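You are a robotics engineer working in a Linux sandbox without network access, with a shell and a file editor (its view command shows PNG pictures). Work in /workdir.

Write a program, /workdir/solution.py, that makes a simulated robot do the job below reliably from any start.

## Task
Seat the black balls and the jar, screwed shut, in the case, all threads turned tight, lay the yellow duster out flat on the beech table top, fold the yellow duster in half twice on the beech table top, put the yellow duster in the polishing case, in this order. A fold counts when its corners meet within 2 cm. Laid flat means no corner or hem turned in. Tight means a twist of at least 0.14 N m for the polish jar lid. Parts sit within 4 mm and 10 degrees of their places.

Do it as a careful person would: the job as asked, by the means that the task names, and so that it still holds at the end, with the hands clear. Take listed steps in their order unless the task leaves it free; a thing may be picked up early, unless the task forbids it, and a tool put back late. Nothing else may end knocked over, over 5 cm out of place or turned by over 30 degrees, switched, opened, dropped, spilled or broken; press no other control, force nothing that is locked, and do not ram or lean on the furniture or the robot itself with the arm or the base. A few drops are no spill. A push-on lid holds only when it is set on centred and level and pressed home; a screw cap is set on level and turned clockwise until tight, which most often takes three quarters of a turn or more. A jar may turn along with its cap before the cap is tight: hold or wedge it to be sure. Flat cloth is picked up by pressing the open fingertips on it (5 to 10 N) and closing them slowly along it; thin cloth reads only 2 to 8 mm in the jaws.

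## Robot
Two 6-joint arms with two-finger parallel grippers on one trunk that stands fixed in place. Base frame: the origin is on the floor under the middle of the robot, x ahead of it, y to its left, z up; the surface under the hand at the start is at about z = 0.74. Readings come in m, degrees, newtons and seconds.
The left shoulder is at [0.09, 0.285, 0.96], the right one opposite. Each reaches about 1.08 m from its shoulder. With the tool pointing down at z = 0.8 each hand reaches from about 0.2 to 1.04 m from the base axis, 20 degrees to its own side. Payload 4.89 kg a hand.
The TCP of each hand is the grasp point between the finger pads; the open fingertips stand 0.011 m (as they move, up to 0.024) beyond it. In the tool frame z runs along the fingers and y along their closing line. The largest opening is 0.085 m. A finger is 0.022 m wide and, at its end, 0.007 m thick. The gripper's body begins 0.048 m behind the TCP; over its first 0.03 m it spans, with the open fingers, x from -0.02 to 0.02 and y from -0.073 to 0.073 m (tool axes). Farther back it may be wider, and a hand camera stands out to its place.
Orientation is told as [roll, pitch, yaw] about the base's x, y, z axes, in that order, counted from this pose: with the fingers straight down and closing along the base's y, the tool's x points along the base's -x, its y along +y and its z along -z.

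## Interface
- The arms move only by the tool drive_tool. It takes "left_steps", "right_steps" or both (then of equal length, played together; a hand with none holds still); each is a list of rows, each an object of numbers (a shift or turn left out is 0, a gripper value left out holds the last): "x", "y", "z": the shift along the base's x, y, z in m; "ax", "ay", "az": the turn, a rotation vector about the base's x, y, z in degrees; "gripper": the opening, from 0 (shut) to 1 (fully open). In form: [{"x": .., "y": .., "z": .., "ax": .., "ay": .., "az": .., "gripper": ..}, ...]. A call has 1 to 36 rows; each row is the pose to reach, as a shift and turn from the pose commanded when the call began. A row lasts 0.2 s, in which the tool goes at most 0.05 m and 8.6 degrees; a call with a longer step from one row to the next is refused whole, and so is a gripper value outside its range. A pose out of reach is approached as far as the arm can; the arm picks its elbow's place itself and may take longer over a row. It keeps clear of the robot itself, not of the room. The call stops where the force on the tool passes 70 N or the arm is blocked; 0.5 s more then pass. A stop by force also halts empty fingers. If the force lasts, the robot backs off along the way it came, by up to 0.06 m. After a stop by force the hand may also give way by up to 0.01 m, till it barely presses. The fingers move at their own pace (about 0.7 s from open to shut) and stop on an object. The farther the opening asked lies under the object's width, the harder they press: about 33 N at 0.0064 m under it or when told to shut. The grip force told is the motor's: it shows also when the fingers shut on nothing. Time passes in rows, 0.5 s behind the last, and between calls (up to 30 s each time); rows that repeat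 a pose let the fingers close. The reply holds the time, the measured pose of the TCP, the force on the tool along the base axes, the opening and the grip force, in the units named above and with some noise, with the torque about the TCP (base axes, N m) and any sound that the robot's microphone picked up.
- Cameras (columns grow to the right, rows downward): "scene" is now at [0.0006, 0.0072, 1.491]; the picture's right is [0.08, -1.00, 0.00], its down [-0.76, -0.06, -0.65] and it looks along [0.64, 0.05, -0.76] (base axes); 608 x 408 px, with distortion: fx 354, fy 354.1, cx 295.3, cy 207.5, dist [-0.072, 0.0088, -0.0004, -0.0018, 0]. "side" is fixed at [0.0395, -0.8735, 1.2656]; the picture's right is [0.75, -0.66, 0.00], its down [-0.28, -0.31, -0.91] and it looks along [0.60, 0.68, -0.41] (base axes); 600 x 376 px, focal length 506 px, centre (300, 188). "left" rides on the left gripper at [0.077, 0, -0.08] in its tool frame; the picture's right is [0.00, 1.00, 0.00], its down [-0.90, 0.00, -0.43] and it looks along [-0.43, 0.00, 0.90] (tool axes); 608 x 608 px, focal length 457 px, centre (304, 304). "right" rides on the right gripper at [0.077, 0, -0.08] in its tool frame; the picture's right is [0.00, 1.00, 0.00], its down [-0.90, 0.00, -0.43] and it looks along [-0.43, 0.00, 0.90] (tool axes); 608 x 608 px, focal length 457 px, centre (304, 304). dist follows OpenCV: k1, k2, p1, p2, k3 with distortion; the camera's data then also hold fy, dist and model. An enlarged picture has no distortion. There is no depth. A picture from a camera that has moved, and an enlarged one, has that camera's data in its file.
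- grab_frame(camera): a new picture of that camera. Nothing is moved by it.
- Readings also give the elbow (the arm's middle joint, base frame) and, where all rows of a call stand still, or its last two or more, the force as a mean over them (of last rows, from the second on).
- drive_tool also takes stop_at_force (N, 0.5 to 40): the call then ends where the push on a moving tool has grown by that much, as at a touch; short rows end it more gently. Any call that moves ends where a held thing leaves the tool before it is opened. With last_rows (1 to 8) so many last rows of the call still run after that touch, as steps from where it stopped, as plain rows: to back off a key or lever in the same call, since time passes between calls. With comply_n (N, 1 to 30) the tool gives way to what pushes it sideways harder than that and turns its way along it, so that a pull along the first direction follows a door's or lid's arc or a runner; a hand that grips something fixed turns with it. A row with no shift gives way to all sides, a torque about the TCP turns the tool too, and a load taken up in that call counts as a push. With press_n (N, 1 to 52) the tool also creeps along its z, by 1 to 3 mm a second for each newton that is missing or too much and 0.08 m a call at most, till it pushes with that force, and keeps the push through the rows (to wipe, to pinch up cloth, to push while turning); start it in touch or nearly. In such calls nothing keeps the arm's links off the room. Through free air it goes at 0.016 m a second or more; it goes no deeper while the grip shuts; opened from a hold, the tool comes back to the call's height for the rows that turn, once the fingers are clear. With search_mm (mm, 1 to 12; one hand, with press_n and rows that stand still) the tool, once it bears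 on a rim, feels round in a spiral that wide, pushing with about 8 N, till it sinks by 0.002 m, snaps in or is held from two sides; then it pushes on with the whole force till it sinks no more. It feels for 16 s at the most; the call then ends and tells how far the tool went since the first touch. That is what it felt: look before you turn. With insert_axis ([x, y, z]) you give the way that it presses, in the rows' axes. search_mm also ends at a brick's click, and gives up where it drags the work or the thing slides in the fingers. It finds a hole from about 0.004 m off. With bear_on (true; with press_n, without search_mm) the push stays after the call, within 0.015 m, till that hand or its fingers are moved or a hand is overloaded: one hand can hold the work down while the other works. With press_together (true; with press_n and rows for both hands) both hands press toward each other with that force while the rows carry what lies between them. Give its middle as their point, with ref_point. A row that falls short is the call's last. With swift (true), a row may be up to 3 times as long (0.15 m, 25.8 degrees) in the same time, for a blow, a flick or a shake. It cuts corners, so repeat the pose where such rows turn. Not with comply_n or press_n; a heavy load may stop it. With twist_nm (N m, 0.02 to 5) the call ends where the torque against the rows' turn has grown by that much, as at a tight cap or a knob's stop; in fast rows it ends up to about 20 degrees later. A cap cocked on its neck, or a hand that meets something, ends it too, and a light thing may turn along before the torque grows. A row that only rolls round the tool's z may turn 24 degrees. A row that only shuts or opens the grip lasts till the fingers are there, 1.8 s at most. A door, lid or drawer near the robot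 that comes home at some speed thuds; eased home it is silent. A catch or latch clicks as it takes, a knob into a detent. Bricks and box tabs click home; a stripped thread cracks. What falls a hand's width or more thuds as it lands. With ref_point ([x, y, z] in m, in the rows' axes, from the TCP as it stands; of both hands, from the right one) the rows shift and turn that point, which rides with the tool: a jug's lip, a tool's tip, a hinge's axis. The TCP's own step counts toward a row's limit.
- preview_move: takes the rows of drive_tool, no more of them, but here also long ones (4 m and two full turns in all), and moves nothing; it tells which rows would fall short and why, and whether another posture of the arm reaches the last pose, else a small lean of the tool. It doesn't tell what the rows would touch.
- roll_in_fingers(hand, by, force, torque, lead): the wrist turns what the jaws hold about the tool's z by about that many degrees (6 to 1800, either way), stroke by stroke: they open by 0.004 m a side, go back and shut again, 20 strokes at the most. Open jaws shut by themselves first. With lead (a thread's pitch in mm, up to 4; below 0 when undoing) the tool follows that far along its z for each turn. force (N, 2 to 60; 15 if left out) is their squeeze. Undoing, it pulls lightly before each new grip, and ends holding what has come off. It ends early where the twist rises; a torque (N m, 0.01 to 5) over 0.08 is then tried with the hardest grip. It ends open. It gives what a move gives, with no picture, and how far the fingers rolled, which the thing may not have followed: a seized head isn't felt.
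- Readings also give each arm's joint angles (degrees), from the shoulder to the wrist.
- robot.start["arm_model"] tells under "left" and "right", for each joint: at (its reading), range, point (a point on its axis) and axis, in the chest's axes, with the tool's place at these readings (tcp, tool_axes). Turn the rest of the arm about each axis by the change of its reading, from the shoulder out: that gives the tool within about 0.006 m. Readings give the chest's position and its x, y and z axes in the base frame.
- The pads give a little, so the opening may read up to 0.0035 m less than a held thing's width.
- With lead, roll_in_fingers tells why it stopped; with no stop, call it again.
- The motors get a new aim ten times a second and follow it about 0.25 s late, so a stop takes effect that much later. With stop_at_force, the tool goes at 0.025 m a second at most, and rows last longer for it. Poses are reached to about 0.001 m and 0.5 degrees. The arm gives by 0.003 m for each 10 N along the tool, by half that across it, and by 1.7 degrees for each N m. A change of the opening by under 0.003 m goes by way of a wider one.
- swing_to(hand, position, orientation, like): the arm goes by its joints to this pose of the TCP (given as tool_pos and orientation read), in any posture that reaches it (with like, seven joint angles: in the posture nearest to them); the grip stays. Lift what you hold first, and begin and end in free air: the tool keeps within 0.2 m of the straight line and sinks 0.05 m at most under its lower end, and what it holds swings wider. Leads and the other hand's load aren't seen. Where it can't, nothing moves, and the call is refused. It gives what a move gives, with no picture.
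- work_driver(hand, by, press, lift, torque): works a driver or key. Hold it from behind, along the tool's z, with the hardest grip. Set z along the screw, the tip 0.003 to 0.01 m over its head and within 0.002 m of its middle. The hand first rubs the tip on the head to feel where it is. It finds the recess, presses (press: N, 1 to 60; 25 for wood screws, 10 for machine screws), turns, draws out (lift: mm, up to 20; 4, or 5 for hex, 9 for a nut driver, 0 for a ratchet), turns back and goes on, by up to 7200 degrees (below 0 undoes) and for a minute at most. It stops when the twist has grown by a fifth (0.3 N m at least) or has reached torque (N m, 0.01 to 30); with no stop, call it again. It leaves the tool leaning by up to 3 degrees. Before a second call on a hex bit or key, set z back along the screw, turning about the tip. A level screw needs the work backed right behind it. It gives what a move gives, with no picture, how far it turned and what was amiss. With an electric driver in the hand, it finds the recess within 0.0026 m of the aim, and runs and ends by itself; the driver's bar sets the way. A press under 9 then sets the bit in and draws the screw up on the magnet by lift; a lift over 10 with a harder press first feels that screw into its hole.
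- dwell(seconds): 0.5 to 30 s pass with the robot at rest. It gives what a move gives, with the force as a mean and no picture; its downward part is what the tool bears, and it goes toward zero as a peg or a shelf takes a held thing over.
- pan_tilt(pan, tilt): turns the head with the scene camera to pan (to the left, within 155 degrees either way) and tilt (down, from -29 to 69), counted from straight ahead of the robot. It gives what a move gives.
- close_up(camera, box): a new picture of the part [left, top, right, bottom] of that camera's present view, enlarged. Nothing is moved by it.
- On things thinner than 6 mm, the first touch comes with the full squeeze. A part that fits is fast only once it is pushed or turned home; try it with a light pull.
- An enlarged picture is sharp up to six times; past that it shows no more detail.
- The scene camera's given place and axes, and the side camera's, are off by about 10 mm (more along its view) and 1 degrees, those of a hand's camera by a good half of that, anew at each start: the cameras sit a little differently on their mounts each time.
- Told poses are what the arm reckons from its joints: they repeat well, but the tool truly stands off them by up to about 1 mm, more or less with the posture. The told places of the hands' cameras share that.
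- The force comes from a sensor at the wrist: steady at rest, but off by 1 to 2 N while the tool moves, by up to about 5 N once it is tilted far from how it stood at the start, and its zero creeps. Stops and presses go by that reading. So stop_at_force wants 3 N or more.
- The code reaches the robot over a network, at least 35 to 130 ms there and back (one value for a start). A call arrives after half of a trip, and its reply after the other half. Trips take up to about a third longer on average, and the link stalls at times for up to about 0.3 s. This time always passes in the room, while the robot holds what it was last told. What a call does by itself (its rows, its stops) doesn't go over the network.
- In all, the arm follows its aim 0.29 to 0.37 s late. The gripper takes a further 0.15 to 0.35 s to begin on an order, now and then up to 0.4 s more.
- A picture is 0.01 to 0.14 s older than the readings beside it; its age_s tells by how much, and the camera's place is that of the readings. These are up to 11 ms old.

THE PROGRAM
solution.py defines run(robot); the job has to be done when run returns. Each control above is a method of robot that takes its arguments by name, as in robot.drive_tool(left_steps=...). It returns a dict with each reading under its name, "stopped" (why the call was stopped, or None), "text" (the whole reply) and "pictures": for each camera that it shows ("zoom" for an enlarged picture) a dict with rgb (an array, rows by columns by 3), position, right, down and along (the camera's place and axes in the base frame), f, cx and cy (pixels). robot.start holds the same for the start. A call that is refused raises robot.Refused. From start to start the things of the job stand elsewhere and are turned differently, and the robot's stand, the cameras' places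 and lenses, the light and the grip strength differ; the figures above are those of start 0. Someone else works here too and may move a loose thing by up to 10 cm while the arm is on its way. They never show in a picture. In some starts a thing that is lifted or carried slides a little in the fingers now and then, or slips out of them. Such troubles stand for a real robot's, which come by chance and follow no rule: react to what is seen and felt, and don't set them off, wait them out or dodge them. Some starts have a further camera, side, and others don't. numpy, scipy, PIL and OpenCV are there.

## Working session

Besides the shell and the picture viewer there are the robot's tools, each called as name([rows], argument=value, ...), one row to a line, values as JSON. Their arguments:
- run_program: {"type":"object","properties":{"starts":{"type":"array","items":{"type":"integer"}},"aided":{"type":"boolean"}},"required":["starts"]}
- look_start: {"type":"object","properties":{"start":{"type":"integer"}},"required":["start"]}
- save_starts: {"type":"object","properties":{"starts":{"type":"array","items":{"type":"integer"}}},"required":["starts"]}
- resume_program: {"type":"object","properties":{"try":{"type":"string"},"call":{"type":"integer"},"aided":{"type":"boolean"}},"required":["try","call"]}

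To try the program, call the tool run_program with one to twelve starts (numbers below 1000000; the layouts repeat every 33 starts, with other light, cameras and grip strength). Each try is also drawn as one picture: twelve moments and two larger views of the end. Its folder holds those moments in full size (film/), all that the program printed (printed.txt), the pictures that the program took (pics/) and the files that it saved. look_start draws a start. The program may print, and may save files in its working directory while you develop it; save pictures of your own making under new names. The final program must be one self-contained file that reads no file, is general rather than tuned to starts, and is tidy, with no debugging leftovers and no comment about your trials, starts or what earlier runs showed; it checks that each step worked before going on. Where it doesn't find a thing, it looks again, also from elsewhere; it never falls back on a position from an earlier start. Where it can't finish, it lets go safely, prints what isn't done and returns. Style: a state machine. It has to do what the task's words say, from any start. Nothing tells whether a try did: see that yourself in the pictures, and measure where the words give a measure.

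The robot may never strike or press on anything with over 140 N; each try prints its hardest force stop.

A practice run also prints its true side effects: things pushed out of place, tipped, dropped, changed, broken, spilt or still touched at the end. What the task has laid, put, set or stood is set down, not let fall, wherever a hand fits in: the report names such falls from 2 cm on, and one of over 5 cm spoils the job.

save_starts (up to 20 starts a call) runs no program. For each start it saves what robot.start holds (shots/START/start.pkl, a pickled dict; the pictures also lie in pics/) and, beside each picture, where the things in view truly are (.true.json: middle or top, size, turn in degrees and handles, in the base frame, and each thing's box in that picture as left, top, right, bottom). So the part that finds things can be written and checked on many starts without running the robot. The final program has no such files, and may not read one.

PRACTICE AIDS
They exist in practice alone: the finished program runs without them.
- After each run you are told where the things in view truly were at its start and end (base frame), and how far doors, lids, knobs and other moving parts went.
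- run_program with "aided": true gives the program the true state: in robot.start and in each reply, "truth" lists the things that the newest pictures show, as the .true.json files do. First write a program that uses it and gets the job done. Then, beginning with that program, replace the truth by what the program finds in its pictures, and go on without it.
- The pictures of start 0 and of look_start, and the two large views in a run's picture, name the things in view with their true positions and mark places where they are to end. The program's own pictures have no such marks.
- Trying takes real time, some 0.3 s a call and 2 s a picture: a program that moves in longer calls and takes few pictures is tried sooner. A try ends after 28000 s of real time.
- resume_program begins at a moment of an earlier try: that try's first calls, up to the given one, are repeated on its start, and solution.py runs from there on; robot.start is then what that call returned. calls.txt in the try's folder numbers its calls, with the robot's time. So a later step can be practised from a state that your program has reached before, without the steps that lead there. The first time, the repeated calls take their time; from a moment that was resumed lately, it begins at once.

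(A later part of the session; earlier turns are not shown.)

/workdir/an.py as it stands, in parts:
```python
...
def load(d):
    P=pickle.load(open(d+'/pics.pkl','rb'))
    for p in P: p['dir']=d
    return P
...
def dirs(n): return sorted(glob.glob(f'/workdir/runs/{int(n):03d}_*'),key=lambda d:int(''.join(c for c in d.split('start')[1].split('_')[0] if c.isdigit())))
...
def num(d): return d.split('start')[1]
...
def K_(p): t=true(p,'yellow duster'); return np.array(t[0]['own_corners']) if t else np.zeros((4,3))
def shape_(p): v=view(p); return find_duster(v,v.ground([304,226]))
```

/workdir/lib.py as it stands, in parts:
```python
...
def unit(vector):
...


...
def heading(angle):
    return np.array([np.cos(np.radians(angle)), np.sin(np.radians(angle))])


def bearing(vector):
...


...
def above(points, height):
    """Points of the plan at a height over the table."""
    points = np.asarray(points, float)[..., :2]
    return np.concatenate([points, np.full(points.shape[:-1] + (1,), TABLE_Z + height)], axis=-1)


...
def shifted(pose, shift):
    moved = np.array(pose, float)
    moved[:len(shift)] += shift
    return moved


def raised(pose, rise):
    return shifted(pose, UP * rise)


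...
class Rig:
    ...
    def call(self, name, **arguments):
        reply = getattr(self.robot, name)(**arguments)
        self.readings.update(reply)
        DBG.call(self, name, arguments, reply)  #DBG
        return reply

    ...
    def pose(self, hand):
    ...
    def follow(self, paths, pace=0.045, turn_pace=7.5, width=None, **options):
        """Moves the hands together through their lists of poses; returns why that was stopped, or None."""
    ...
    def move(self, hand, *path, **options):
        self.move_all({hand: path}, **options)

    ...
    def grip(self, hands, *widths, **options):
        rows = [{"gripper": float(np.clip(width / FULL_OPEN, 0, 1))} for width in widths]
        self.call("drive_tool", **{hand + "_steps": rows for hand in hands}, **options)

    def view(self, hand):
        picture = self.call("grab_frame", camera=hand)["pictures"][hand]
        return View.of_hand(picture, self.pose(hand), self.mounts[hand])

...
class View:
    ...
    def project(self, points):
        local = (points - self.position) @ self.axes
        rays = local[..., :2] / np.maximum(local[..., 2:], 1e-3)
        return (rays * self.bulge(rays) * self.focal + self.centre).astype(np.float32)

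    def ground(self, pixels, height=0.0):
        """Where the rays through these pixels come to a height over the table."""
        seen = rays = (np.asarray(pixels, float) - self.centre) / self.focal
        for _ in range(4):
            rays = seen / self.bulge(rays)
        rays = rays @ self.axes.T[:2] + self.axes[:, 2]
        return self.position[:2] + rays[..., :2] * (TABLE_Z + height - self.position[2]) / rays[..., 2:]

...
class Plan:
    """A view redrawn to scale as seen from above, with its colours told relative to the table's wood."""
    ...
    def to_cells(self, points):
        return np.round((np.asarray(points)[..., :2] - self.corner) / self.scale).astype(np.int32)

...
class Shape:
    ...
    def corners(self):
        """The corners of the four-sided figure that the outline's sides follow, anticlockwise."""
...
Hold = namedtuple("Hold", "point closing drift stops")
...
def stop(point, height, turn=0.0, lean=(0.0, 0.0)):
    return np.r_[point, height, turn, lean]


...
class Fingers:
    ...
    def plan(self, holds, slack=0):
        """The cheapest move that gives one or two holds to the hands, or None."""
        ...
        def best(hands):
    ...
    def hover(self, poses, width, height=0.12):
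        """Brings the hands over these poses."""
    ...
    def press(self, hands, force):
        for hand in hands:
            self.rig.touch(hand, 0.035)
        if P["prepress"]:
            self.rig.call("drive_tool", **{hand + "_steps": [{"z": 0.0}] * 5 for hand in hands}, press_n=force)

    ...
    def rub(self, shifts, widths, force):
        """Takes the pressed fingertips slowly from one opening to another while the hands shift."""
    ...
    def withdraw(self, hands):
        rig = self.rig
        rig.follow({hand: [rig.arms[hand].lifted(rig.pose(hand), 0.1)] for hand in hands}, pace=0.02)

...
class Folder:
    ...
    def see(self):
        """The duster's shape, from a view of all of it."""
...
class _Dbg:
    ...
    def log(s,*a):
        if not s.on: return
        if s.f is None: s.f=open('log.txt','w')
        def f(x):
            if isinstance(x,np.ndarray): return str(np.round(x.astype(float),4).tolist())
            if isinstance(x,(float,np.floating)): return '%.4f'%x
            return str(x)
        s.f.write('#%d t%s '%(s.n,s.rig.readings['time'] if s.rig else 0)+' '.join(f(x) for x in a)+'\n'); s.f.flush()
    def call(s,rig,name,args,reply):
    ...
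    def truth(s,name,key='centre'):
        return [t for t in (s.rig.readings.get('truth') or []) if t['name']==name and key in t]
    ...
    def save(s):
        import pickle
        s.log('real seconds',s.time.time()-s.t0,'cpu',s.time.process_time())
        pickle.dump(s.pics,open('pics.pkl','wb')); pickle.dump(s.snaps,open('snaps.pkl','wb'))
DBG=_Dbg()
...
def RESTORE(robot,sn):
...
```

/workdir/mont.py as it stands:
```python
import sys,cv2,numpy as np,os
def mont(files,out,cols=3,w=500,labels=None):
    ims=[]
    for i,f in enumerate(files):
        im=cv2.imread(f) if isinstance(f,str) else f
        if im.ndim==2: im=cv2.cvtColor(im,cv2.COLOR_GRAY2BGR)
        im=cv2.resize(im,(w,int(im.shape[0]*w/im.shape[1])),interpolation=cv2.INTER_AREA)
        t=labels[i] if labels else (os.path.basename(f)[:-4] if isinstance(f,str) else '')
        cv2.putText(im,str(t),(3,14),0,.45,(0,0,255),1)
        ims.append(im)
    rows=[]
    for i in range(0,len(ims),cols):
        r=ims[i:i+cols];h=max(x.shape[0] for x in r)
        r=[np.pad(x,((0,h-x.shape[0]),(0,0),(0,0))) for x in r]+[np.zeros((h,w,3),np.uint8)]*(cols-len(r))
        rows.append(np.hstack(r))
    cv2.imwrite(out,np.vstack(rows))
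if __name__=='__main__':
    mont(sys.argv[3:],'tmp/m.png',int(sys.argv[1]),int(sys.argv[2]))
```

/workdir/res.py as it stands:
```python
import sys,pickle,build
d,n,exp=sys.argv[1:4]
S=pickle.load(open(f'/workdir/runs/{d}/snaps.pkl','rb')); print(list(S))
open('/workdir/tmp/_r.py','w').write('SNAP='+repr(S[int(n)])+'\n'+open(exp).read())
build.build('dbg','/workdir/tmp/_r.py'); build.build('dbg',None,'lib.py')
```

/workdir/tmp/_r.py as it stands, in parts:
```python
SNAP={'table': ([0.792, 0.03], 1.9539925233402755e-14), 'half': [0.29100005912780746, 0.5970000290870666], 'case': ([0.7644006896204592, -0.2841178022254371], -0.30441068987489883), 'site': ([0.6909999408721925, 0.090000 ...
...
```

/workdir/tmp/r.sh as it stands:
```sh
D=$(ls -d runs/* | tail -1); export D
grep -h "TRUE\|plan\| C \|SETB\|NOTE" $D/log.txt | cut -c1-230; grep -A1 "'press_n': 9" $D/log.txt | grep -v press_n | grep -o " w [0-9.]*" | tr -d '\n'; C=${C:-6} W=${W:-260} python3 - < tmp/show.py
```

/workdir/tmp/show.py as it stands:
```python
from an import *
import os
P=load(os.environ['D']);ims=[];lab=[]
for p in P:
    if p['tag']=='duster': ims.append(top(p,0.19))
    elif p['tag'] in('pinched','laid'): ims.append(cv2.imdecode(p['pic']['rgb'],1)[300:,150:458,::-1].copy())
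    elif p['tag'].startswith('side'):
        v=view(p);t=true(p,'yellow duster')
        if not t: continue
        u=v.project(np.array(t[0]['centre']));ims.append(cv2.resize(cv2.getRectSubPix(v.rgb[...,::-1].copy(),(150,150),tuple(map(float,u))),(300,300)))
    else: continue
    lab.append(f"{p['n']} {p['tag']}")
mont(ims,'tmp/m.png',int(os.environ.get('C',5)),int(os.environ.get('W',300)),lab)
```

View /workdir/tmp/m.png

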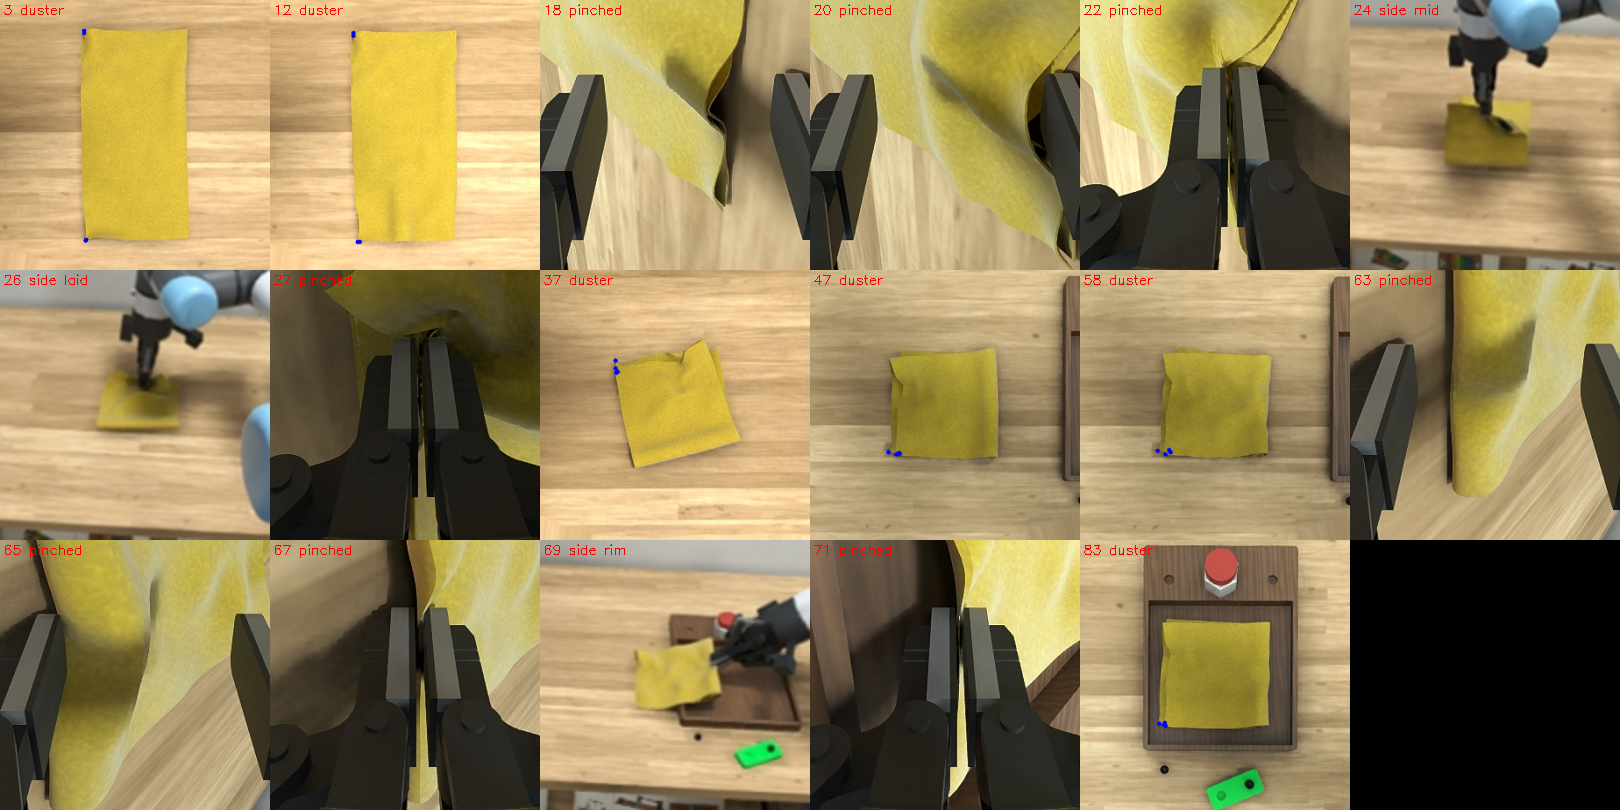

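```bash
cd /workdir
cat > exp/e17.py <<'E'
def run(robot):
    rig,b,f=RESTORE(robot,SNAP); F=f.fingers
    def K(h='left'): rig.view(h); return np.array(DBG.truth('yellow duster')[0]['own_corners'])
    try:
        sh=f.see(); K0=np.array(DBG.truth('yellow duster')[0]['own_corners'])
        for i,todo in enumerate((((.012,4,1),(.012,4,20),(.03,4,1),(.03,25,1),(.045,25,1),'rub'),('rub',(.012,25,1),(.03,25,20)),((.02,25,1),'rub'))):
            c=K0[i,:2]; u=unit(sh.centre-c); m=F.plan([Hold(c,bearing(u),0,[stop(c,.02)])]); (h,R),=m.routes.items(); a=R[0]; F.hover({h:a},0.0)
            for t in todo:
                d,force,sec=(.06,15,1) if t=='rub' else t
                for off in (-25,0,25) if t=='rub' else (0,):
                    rig.move(h,raised(shifted(a,d*u),.03),raised(shifted(a,d*u),.012)); F.press([h],force); o=rig.pose(h)
                    if t=='rub': rig.follow({h:[shifted(o,-.055*heading(bearing(u)+off))]},width=0,pace=.006,press_n=force) if 0 else F.rub({h:-.03*u},(0,.06),force)
                    for _ in range(sec//6): rig.call('drive_tool',**{h+'_steps':[{'z':0.0}]*30},press_n=force)
                    rig.move(h,raised(rig.pose(h),.04)); rig.grip([h],0); break
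                DBG.log('NOTE',i,t,K(h)[i])
            F.withdraw([h])
        f.see()
    finally: DBG.save()
E
python3 res.py 018_start78 182 exp/e17.py
```

```text
[110, 125, 144, 163, 182, 200, 216, 238]
```

resume_program(try="018_start78", call=182, aided=true)

```text
start 78: the program crashed; ended at 466 s after 54 calls; force stops 0; side effects: none; picture: runs/025_start78/film.png
truly, at the start (base frame, m): polish jar middle [0.708, -0.464, 0.763], turned -115.0 degrees; black ball middle [0.599, -0.207, 0.746], turned -95.0 degrees; black ball middle [0.578, -0.326, 0.751], turned -79.0 degrees; polish jar lid middle [0.672, -0.104, 0.746], turned -151.0 degrees; yellow duster middle [0.776, 0.351, 0.762], its own corners [[0.786, 0.357, 0.74], [0.767, 0.25, 0.742], [0.723, 0.362, 0.765], [0.825, 0.466, 0.741]], 23% lying open; beech table top top [0.793, 0.03, 0.74], turned 90.0 degrees; polishing case top [0.729, -0.285, 0.745], turned -90.0 degrees; ball rest middle [0.571, -0.306, 0.744], turned 23.0 degrees; polishing case middle [0.763, -0.285, 0.75], turned -90.0 degrees
truly, at the end (base frame, m): polish jar middle [0.856, -0.285, 0.767], turned -92.0 degrees; black ball middle [0.599, -0.207, 0.746], turned -95.0 degrees; black ball middle [0.578, -0.326, 0.751], turned -79.0 degrees; polish jar lid middle [0.856, -0.285, 0.788], turned 105.0 degrees; yellow duster middle [0.723, 0.093, 0.741], its own corners [[0.865, -0.052, 0.752], [0.864, 0.241, 0.752], [0.576, 0.237, 0.746], [0.577, -0.055, 0.741]], 98% lying open; beech table top top [0.793, 0.03, 0.74], turned 90.0 degrees; polishing case top [0.73, -0.285, 0.745], turned -90.0 degrees; ball rest middle [0.571, -0.306, 0.744], turned 23.0 degrees
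truly, parts that move: light switch rocker turns from -7 (shut) to 7 (open) degrees: 7 at the start, 7 to 7 on the way, 7 at the end
Traceback (most recent call last):
  File "solution.py", line 1488, in run
    rig.move(h,raised(rig.pose(h),.04)); rig.grip([h],0); break
    ~~~~~~~~^^^^^^^^^^^^^^^^^^^^^^^^^^^
  File "solution.py", line 292, in move
    self.move_all({hand: path}, **options)
    ~~~~~~~~~~~~~^^^^^^^^^^^^^^^^^^^^^^^^^
  File "solution.py", line 286, in move_all
    raise Setback(stopped)
<run_path>.Setback: stopped in row 1 (left hand): the held thing left the tool; the commanded pose is now the measured one
```

```bash
cd /workdir; bash tmp/r.sh; python3 - <<'E'
from an import *
ims=[];lab=[]
def errs(p):
    s=shape_(p);K=K_(p); return cdist(K,above(s.corners(),0.001)).min(1)*1000,s
for d in dirs(22):
    P=[p for p in load(d) if p['tag']=='duster']
    for a,b in zip(P,P[1:]):
        if a.get('op')=='smooth':
            ea,eb=errs(a)[0],errs(b)[0]
            for j in cdist(a['picks'],K_(a)[:,:2]).argmin(1):
                if 16<eb[j]<45 and len(ims)<60:
                    for p,e in((a,ea),(b,eb)):
                        v=view(p);k=K_(p)[j];pl=Plan(v,k,.05,.0006,.002);im=pl.rgb[...,::-1].copy();cv2.circle(im,tuple(map(int,pl.to_cells(v.ground(v.project(k),.002)))),2,(255,0,0),-1)
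                        ims.append(im);lab.append(f"{num(d)} {p['step']} e{e[j]:.0f} z{k[2]*1000-740:.0f}")
mont(ims,'tmp/m.png',10,165,lab)
E
```

```text
#3 t373.3 TRUE seen [[0.837, -0.05, 0.753], [0.832, 0.24, 0.752], [0.55, 0.236, 0.748], [0.551, -0.052, 0.741]] open 0.9800 top 0.7590 {}
#11 t387.9 NOTE 0 (0.012, 4, 1) [0.84, -0.05, 0.751]
#20 t414.4 NOTE 0 (0.012, 4, 20) [0.84, -0.05, 0.751]
#26 t420.9 NOTE 0 (0.03, 4, 1) [0.84, -0.05, 0.751]
#32 t427.4 NOTE 0 (0.03, 25, 1) [0.839, -0.05, 0.751]
#38 t433.8 NOTE 0 (0.045, 25, 1) [0.84, -0.05, 0.751]
#45 t445.3 NOTE 0 rub [0.856, -0.064, 0.753]
```

View /workdir/tmp/m.png

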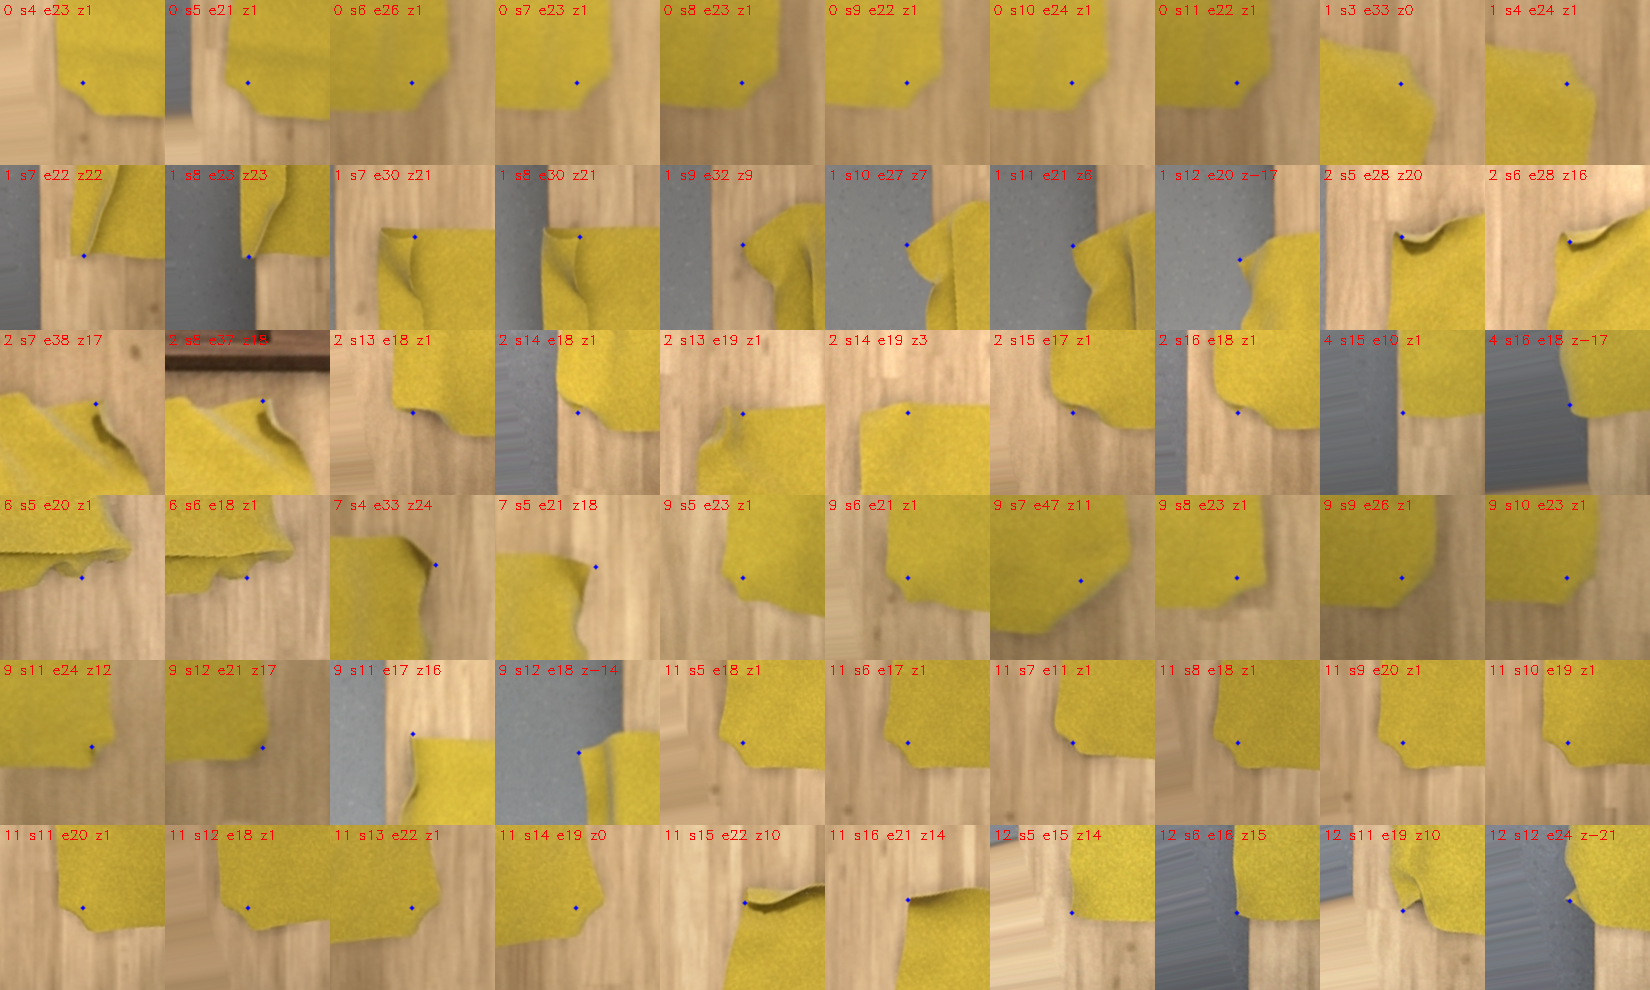

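```bash
cd /workdir && ls && wc -l src/*.py && cat build.py res.py ed.py && cat src/a_core.py
```

```text
an.py
build.py
ed.py
exp
lib.py
log.txt
mock.py
mont.py
pics
res.py
runs
shots
solution.py
src
start0
tmp
  336 src/a_core.py
  133 src/b_view.py
   62 src/c_find.py
  123 src/d_parts.py
   53 src/dbg.py
   82 src/e_duster.py
   87 src/f_bench.py
  244 src/g_parts.py
  352 src/h_fold.py
 1472 total
import sys,glob
def build(mode='dbg',extra=None,out='solution.py'):
    t=''.join(open(f).read() for f in sorted(glob.glob('/workdir/src/[a-z]_*.py')))
    if mode=='final': t=''.join(l for l in t.splitlines(True) if '#DBG' not in l)
    else: t+=open('/workdir/src/dbg.py').read()
    if extra: t+='\n'+open(extra).read()
    import symtable,builtins
    top=symtable.symtable(t,'s','exec'); known={x.get_name() for x in top.get_symbols() if x.is_assigned() or x.is_imported() or x.is_namespace()}|set(dir(builtins))
    def walk(tb):
        for x in tb.get_symbols():
            if x.is_global() and x.is_referenced() and x.get_name() not in known: print('UNDEFINED',x.get_name(),'in',tb.get_name())
        for c in tb.get_children(): walk(c)
    walk(top)
    open('/workdir/'+out,'w').write(t)
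if __name__=='__main__':
    build(*sys.argv[1:]); build('dbg',None,'lib.py')
import sys,pickle,build
d,n,exp=sys.argv[1:4]
S=pickle.load(open(f'/workdir/runs/{d}/snaps.pkl','rb')); print(list(S))
open('/workdir/tmp/_r.py','w').write('SNAP='+repr(S[int(n)])+'\n'+open(exp).read())
build.build('dbg','/workdir/tmp/_r.py'); build.build('dbg',None,'lib.py')
import re
def sub(f,a,b):
    f='/workdir/src/'+f; s=open(f).read(); assert a in s,(f,a); open(f,'w').write(s.replace(a,b))
def fn(f,name,new):
    f='/workdir/src/'+f; s=open(f).read()
    m=re.search(r'^( *)(@\w+\n *)?def '+name+r'\(',s,re.M); ind=m.group(1)
    e=re.compile(r'\n+(?= {0,%d}[^ \n])'%len(ind)).search(s,m.end())
    t=s[:m.start()]+new.strip('\n')+(s[e.start():] if e else '\n') if new else (s[:m.start()]+s[e.end():] if e else s[:m.start()].rstrip()+'\n')
    open(f,'w').write(t)
"""Packs the polishing case: both balls, the jar screwed shut, then the duster, spread and folded twice.

Lengths are in metres and angles in degrees, in the base frame. A pose is (x, y, z, yaw, lean_x, lean_y):
the TCP, the tool's turn about the vertical, and the horizontal way and amount by which the fingers lean.
"""
import functools
import itertools
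import math
from collections import Counter, namedtuple

import cv2
import numpy as np
from scipy import ndimage
from scipy.optimize import least_squares, minimize
from scipy.spatial.distance import cdist
from scipy.spatial.transform import Rotation

HANDS = ("left", "right")
OTHER = {"left": "right", "right": "left"}
UP = np.array([0.0, 0.0, 1.0])

# The robot
TOOL_DOWN = np.diag([-1.0, 1.0, -1.0])
CAMERA_PLACE = np.array([0.077, 0.0, -0.08])
CAMERA_AXES = np.array([[0.0, 1.0, 0.0], [-0.9026, 0.0, -0.4305], [-0.4305, 0.0, 0.9026]]).T
FULL_OPEN = 0.085
FINGER_HALF_WIDTH = 0.011
ROW_KEYS = ("x", "y", "z", "ax", "ay", "az")
MAX_ROWS = 36

# The things
TABLE_Z = 0.74
BALL_RADIUS = 0.0064
REST_LIFT = 0.0048
JAR_FLATS, JAR_SHOULDER, JAR_HEIGHT, POLISH_RADIUS = 0.042, 0.034, 0.045, 0.0147
LID_RADIUS, LID_HEIGHT = 0.0205, 0.012
CASE_HALF, CASE_HEIGHT, CASE_FLOOR = np.array([0.1385, 0.1043]), 0.020, 0.005
TRAY_AT, TRAY_HALF = np.array([-0.034, 0.0]), 0.0975
POCKET_AT = np.array([0.0922, 0.0])
SOCKETS_AT = np.array([[0.0922, 0.07], [0.0922, -0.07]])
DUSTER_SIDE = 0.293


class Setback(Exception):
    """A step did not work out; the state machine recovers and tries it again."""


# ---------------------------------------------------------------- geometry

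def unit(vector):
    return vector / max(math.hypot(*vector), 1e-9)


def distance(a, b):
    return math.dist(a, b)


def heading(angle):
    return np.array([np.cos(np.radians(angle)), np.sin(np.radians(angle))])


def bearing(vector):
    return math.degrees(math.atan2(vector[1], vector[0]))


def wrap(angle, period=360.0):
    return (angle + period / 2) % period - period / 2


def above(points, height):
    """Points of the plan at a height over the table."""
    points = np.asarray(points, float)[..., :2]
    return np.concatenate([points, np.full(points.shape[:-1] + (1,), TABLE_Z + height)], axis=-1)


def ring(centre, radius, count=24, start=0.0):
    return np.asarray(centre)[:2] + radius * heading(start + np.arange(count) * 360 / count).T


def rectangle(half):
    return np.array([[1, 1], [-1, 1], [-1, -1], [1, -1]]) * half


def divided(rows, parts=4):
    """The rows, with others set in evenly between them."""
    return np.vstack([rows[:1]] + [np.linspace(a, b, parts + 1)[1:] for a, b in itertools.pairwise(rows)])


class Frame:
    """An origin and a direction in the plan."""

    def __init__(self, origin, angle):
        self.origin, self.angle = np.array(origin, float), float(angle)
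        self.axes = np.array([heading(angle), heading(angle + 90)])

    def to_base(self, points):
        return self.origin + np.asarray(points) @ self.axes

    def to_local(self, points):
        return (np.asarray(points)[..., :2] - self.origin) @ self.axes.T


def rotation(vector):
    return cv2.Rodrigues(np.radians(vector))[0]


def tool_axes(pose):
    return rotation([pose[5], -pose[4], 0.0]) @ rotation([0.0, 0.0, pose[3]]) @ TOOL_DOWN


def turn_between(pose, goal):
    return Rotation.from_matrix(tool_axes(goal) @ tool_axes(pose).T).as_rotvec(degrees=True)


def shifted(pose, shift):
    moved = np.array(pose, float)
    moved[:len(shift)] += shift
    return moved


def raised(pose, rise):
    return shifted(pose, UP * rise)


def tip_length(width):
    """How far the fingertips stand beyond the TCP; they swing on an arc as they close."""
    return 0.057 * np.sqrt(1 - (width / 0.114 - 0.103) ** 2) - 0.0329


def pose_with(offset, point, yaw, lean=(0.0, 0.0)):
    """The pose that brings a place given in tool axes to a point."""
    pose = np.r_[point, yaw, lean]
    return shifted(pose, -tool_axes(pose) @ offset)


def place_of(offset, pose):
    return pose[:3] + tool_axes(pose) @ offset


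TIP = UP * tip_length(0.0)


# ---------------------------------------------------------------- arms

class Arm:
    """Reach and outline of one arm, taken from the robot's own joint model."""

    def __init__(self, model, chest):
        point, axis = np.array(model["point"]) + chest, np.array(model["axis"])
        tcp = np.array(model["tcp"]) + chest
        self.base = point[0]
        self.upper = np.linalg.norm(np.cross(point[3] - point[1], axis[1]))
        self.fore = np.linalg.norm(np.cross(point[4] - point[3], axis[1]))
        self.inset = (point[5] - point[0]) @ axis[1]
        self.knuckle = abs((point[6] - point[5]) @ axis[5])
        self.tool = abs((tcp - point[5]) @ axis[6])

    def azimuth(self, point):
        out = np.asarray(point)[:2] - self.base[:2]
        return bearing(out) - np.degrees(math.asin(self.inset / max(math.hypot(*out), abs(self.inset))))

    def wrist(self, pose):
        """The three wrist joints, from the forearm's end to the tool's root."""
        along = tool_axes(pose)[:, 2]
        root = pose[:3] - self.tool * along
        x, y = heading(self.azimuth(root) + 90)
        middle = root - self.knuckle * unit(np.array([-along[2] * y, along[2] * x, along[0] * y - along[1] * x]))
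        return middle - (self.inset * x, self.inset * y, 0.0), middle, root

    def spare(self, pose):
        """The stretch that the arm has left at a pose; below zero it is out of reach."""
        end, middle, root = self.wrist(pose)
        roughly = pose[3] - self.azimuth(root)
        roll = roughly + wrap(bearing((middle - root) @ tool_axes(pose)) - roughly)
        return self.upper + self.fore - 0.010 - distance(end, self.base) if abs(roll) < 165 else -1.0

    def leaning(self, offset, point, yaw, lean=(0.0, 0.0), most=60):
        """Like pose_with, leaning outward as much as it takes to reach; None if that is too much."""
        out = heading(self.azimuth(point))
        for more in range(0, most + 1, 2):
            pose = pose_with(offset, point, yaw, lean + more * out)
            if self.spare(pose) >= 0:
                return pose
        return None

    def pitching(self, offset, point, yaw, tilt=0.0, most=34):
        """Like leaning, but about the fingers' closing line only, which thus stays level."""
        sense = np.sign(heading(yaw) @ heading(self.azimuth(point))) or 1.0
        for pitch in np.arange(tilt * sense, most + 1, 2) * sense:
            pose = pose_with(offset, point, yaw, pitch * heading(yaw))
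            if min(self.spare(pose), self.spare(raised(pose, 0.04))) >= 0:
                return pose
        return None

    def lifted(self, pose, height):
        """A pose over the given one with the TCP at least this high, leaning as reach asks."""
        point = above(pose, max(height, pose[2] - TABLE_Z))
        reached = self.leaning(np.zeros(3), point, pose[3], pose[4:])
        return np.r_[point, pose[3:]] if reached is None else reached

    def spheres(self, pose):
        """Centres and radii of spheres that cover the forearm, wrist, gripper and camera."""
        end, middle, root = self.wrist(pose)
        span, way = distance(end, self.base), unit(end - self.base)
        along = (span ** 2 + self.upper ** 2 - self.fore ** 2) / (2 * span)
        elbow = self.base + along * way + np.sqrt(max(self.upper ** 2 - along ** 2, 0)) * unit(UP - way * way[2])
        gripper = np.array([[0, 0, 0.01], [0, 0.03, -0.03], [0, -0.03, -0.03], [0, 0.035, -0.065],
                            [0, -0.035, -0.065], CAMERA_PLACE, [0, 0, -0.11], [0, 0, -0.15], [0, 0, -0.19]])
        centres = np.vstack([np.linspace(elbow, end, 7), (end + middle) / 2, middle, root,
                             pose[:3] + gripper @ tool_axes(pose).T])
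        return centres, np.r_[[0.06] * 10, 0.02, [0.027] * 4, 0.03, [0.048] * 3]


class Rig:
    """The robot's calls, with its latest readings and the hand cameras' true mounts."""

    def __init__(self, robot):
        self.robot = robot
        self.readings = dict(robot.start)
        chest = np.array(robot.start["chest position"])
        self.arms = {hand: Arm(robot.start["arm_model"][hand], chest) for hand in HANDS}
        self.mounts = {hand: np.zeros(6) for hand in HANDS}
        self.facing = 0.0

    def call(self, name, **arguments):
        reply = getattr(self.robot, name)(**arguments)
        self.readings.update(reply)
        DBG.call(self, name, arguments, reply)  #DBG
        return reply

    def width(self, hand):
        return self.readings[hand + "_width"]

    def force(self, hand):
        return np.array(self.readings[hand + "_ft_force"])

    def pose(self, hand):
        position = np.array(self.readings[hand + "_tool_pos"])
        turn = Rotation.from_euler("xyz", self.readings[hand + "_orientation"], degrees=True)
        along = turn.apply(-UP)
        lean = unit(along[:2]) * np.degrees(np.arctan2(np.linalg.norm(along[:2]), -along[2]))
        upright = Rotation.from_rotvec([-lean[1], lean[0], 0.0], degrees=True) * turn
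        azimuth = self.arms[hand].azimuth(position)
        return np.r_[position, azimuth + wrap(upright.as_rotvec(degrees=True)[2] - azimuth), lean]

    def gap(self, poses):
        """The least room between the two arms at these poses."""
        (left, left_radii), (right, right_radii) = (self.arms[hand].spheres(poses[hand]) for hand in HANDS)
        return (cdist(left, right) - left_radii[:, None] - right_radii).min()

    def follow(self, paths, pace=0.045, turn_pace=7.5, width=None, **options):
        """Moves the hands together through their lists of poses; returns why that was stopped, or None."""
        tracks = {hand: [self.pose(hand)] for hand in paths}
        for goals in zip(*paths.values()):
            legs = [(track[-1], goal) for track, goal in zip(tracks.values(), goals)]
            length = max(max(distance(a[:3], b[:3]) / pace, distance(a[3:], b[3:]) / turn_pace) for a, b in legs)
            for track, (a, b) in zip(tracks.values(), legs):
                track.extend(np.linspace(a, b, int(length) + 2)[1:])
        done, last = 0, len(next(iter(tracks.values()))) - 1
        while done < last:
            end = min(done + MAX_ROWS, last)
            while any(distance(pose[3:], track[done][3:]) > 150
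                      for track in tracks.values() for pose in track[done:end + 1]):
                end -= 1
            steps = {hand + "_steps": [self.row(track[done], pose, width) for pose in track[done + 1:end + 1]]
                     for hand, track in tracks.items()}
            stopped = self.call("drive_tool", **steps, **options)["stopped"]
            if stopped:
                return stopped
            done = end
        return None

    @staticmethod
    def row(origin, pose, width):
        row = dict(zip(ROW_KEYS, np.r_[pose[:3] - origin[:3], turn_between(origin, pose)].tolist()))
        if width is not None:
            row["gripper"] = float(np.clip(width / FULL_OPEN, 0, 1))
        return row

    def move_all(self, paths, **options):
        """Like follow, for moves that have to arrive."""
        if any(pose is None for path in paths.values() for pose in path):
            raise Setback("a pose is out of reach")
        stopped = self.follow(paths, **options)
        if stopped:
            raise Setback(stopped)
        for hand, path in paths.items():
            if distance(self.pose(hand)[:3], path[-1][:3]) > 0.015:
                raise Setback(f"the {hand} hand fell short of its goal")

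    def move(self, hand, *path, **options):
        self.move_all({hand: path}, **options)

    def travel(self, hand, goal, height=0.11, **options):
        """Goes to a pose by a way that keeps the TCP at least this high over the table."""
        if goal is None:
            raise Setback("a pose is out of reach")
        other = OTHER[hand]
        if any(self.gap({hand: pose, other: self.pose(other)}) < 0.06
               for pose in np.linspace(self.pose(hand), goal, 8)[1:]):
            self.park(other)
        self.move(hand, *self.way_to(hand, goal, height), **options)

    def way_to(self, hand, goal, height):
        return [self.arms[hand].lifted(pose, height) for pose in (self.pose(hand), goal)] + [goal]

    def park(self, hand):
        """Draws a hand back to its own side, out of the other's way and view."""
        arm = self.arms[hand]
        place = above(arm.base[:2] + 0.45 * heading(self.facing + (20 if hand == "left" else -20)), 0.35)
        if distance(self.pose(hand)[:3], place) > 0.03:
            self.move(hand, *self.way_to(hand, np.r_[place, arm.azimuth(place), 0, 0], 0.11))

    def touch(self, hand, depth, force=4.0):
        """Sinks by at most this depth; tells whether the tool met something."""
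        return bool(self.follow({hand: [raised(self.pose(hand), -depth)]}, pace=0.003, stop_at_force=force))

    def grip(self, hands, *widths, **options):
        rows = [{"gripper": float(np.clip(width / FULL_OPEN, 0, 1))} for width in widths]
        self.call("drive_tool", **{hand + "_steps": rows for hand in hands}, **options)

    def view(self, hand):
        picture = self.call("grab_frame", camera=hand)["pictures"][hand]
        return View.of_hand(picture, self.pose(hand), self.mounts[hand])

    def sighting(self, hand, point, reach, yaw=None, lean=(0.0, 0.0)):
        """The pose whose camera sees a point from this far, clear of the fingers."""
        arm = self.arms[hand]
        offset = CAMERA_PLACE + reach * CAMERA_AXES @ unit(np.array([0.0, -0.17, 1.0]))
        return arm.leaning(offset, point, arm.azimuth(point) if yaw is None else yaw, np.array(lean))

    def look(self, hand, point, reach, yaw=None, lean=(0.0, 0.0)):
        self.travel(hand, self.sighting(hand, point, reach, yaw, lean), width=FULL_OPEN)
        self.call("dwell", seconds=0.5)
        return self.view(hand)
```

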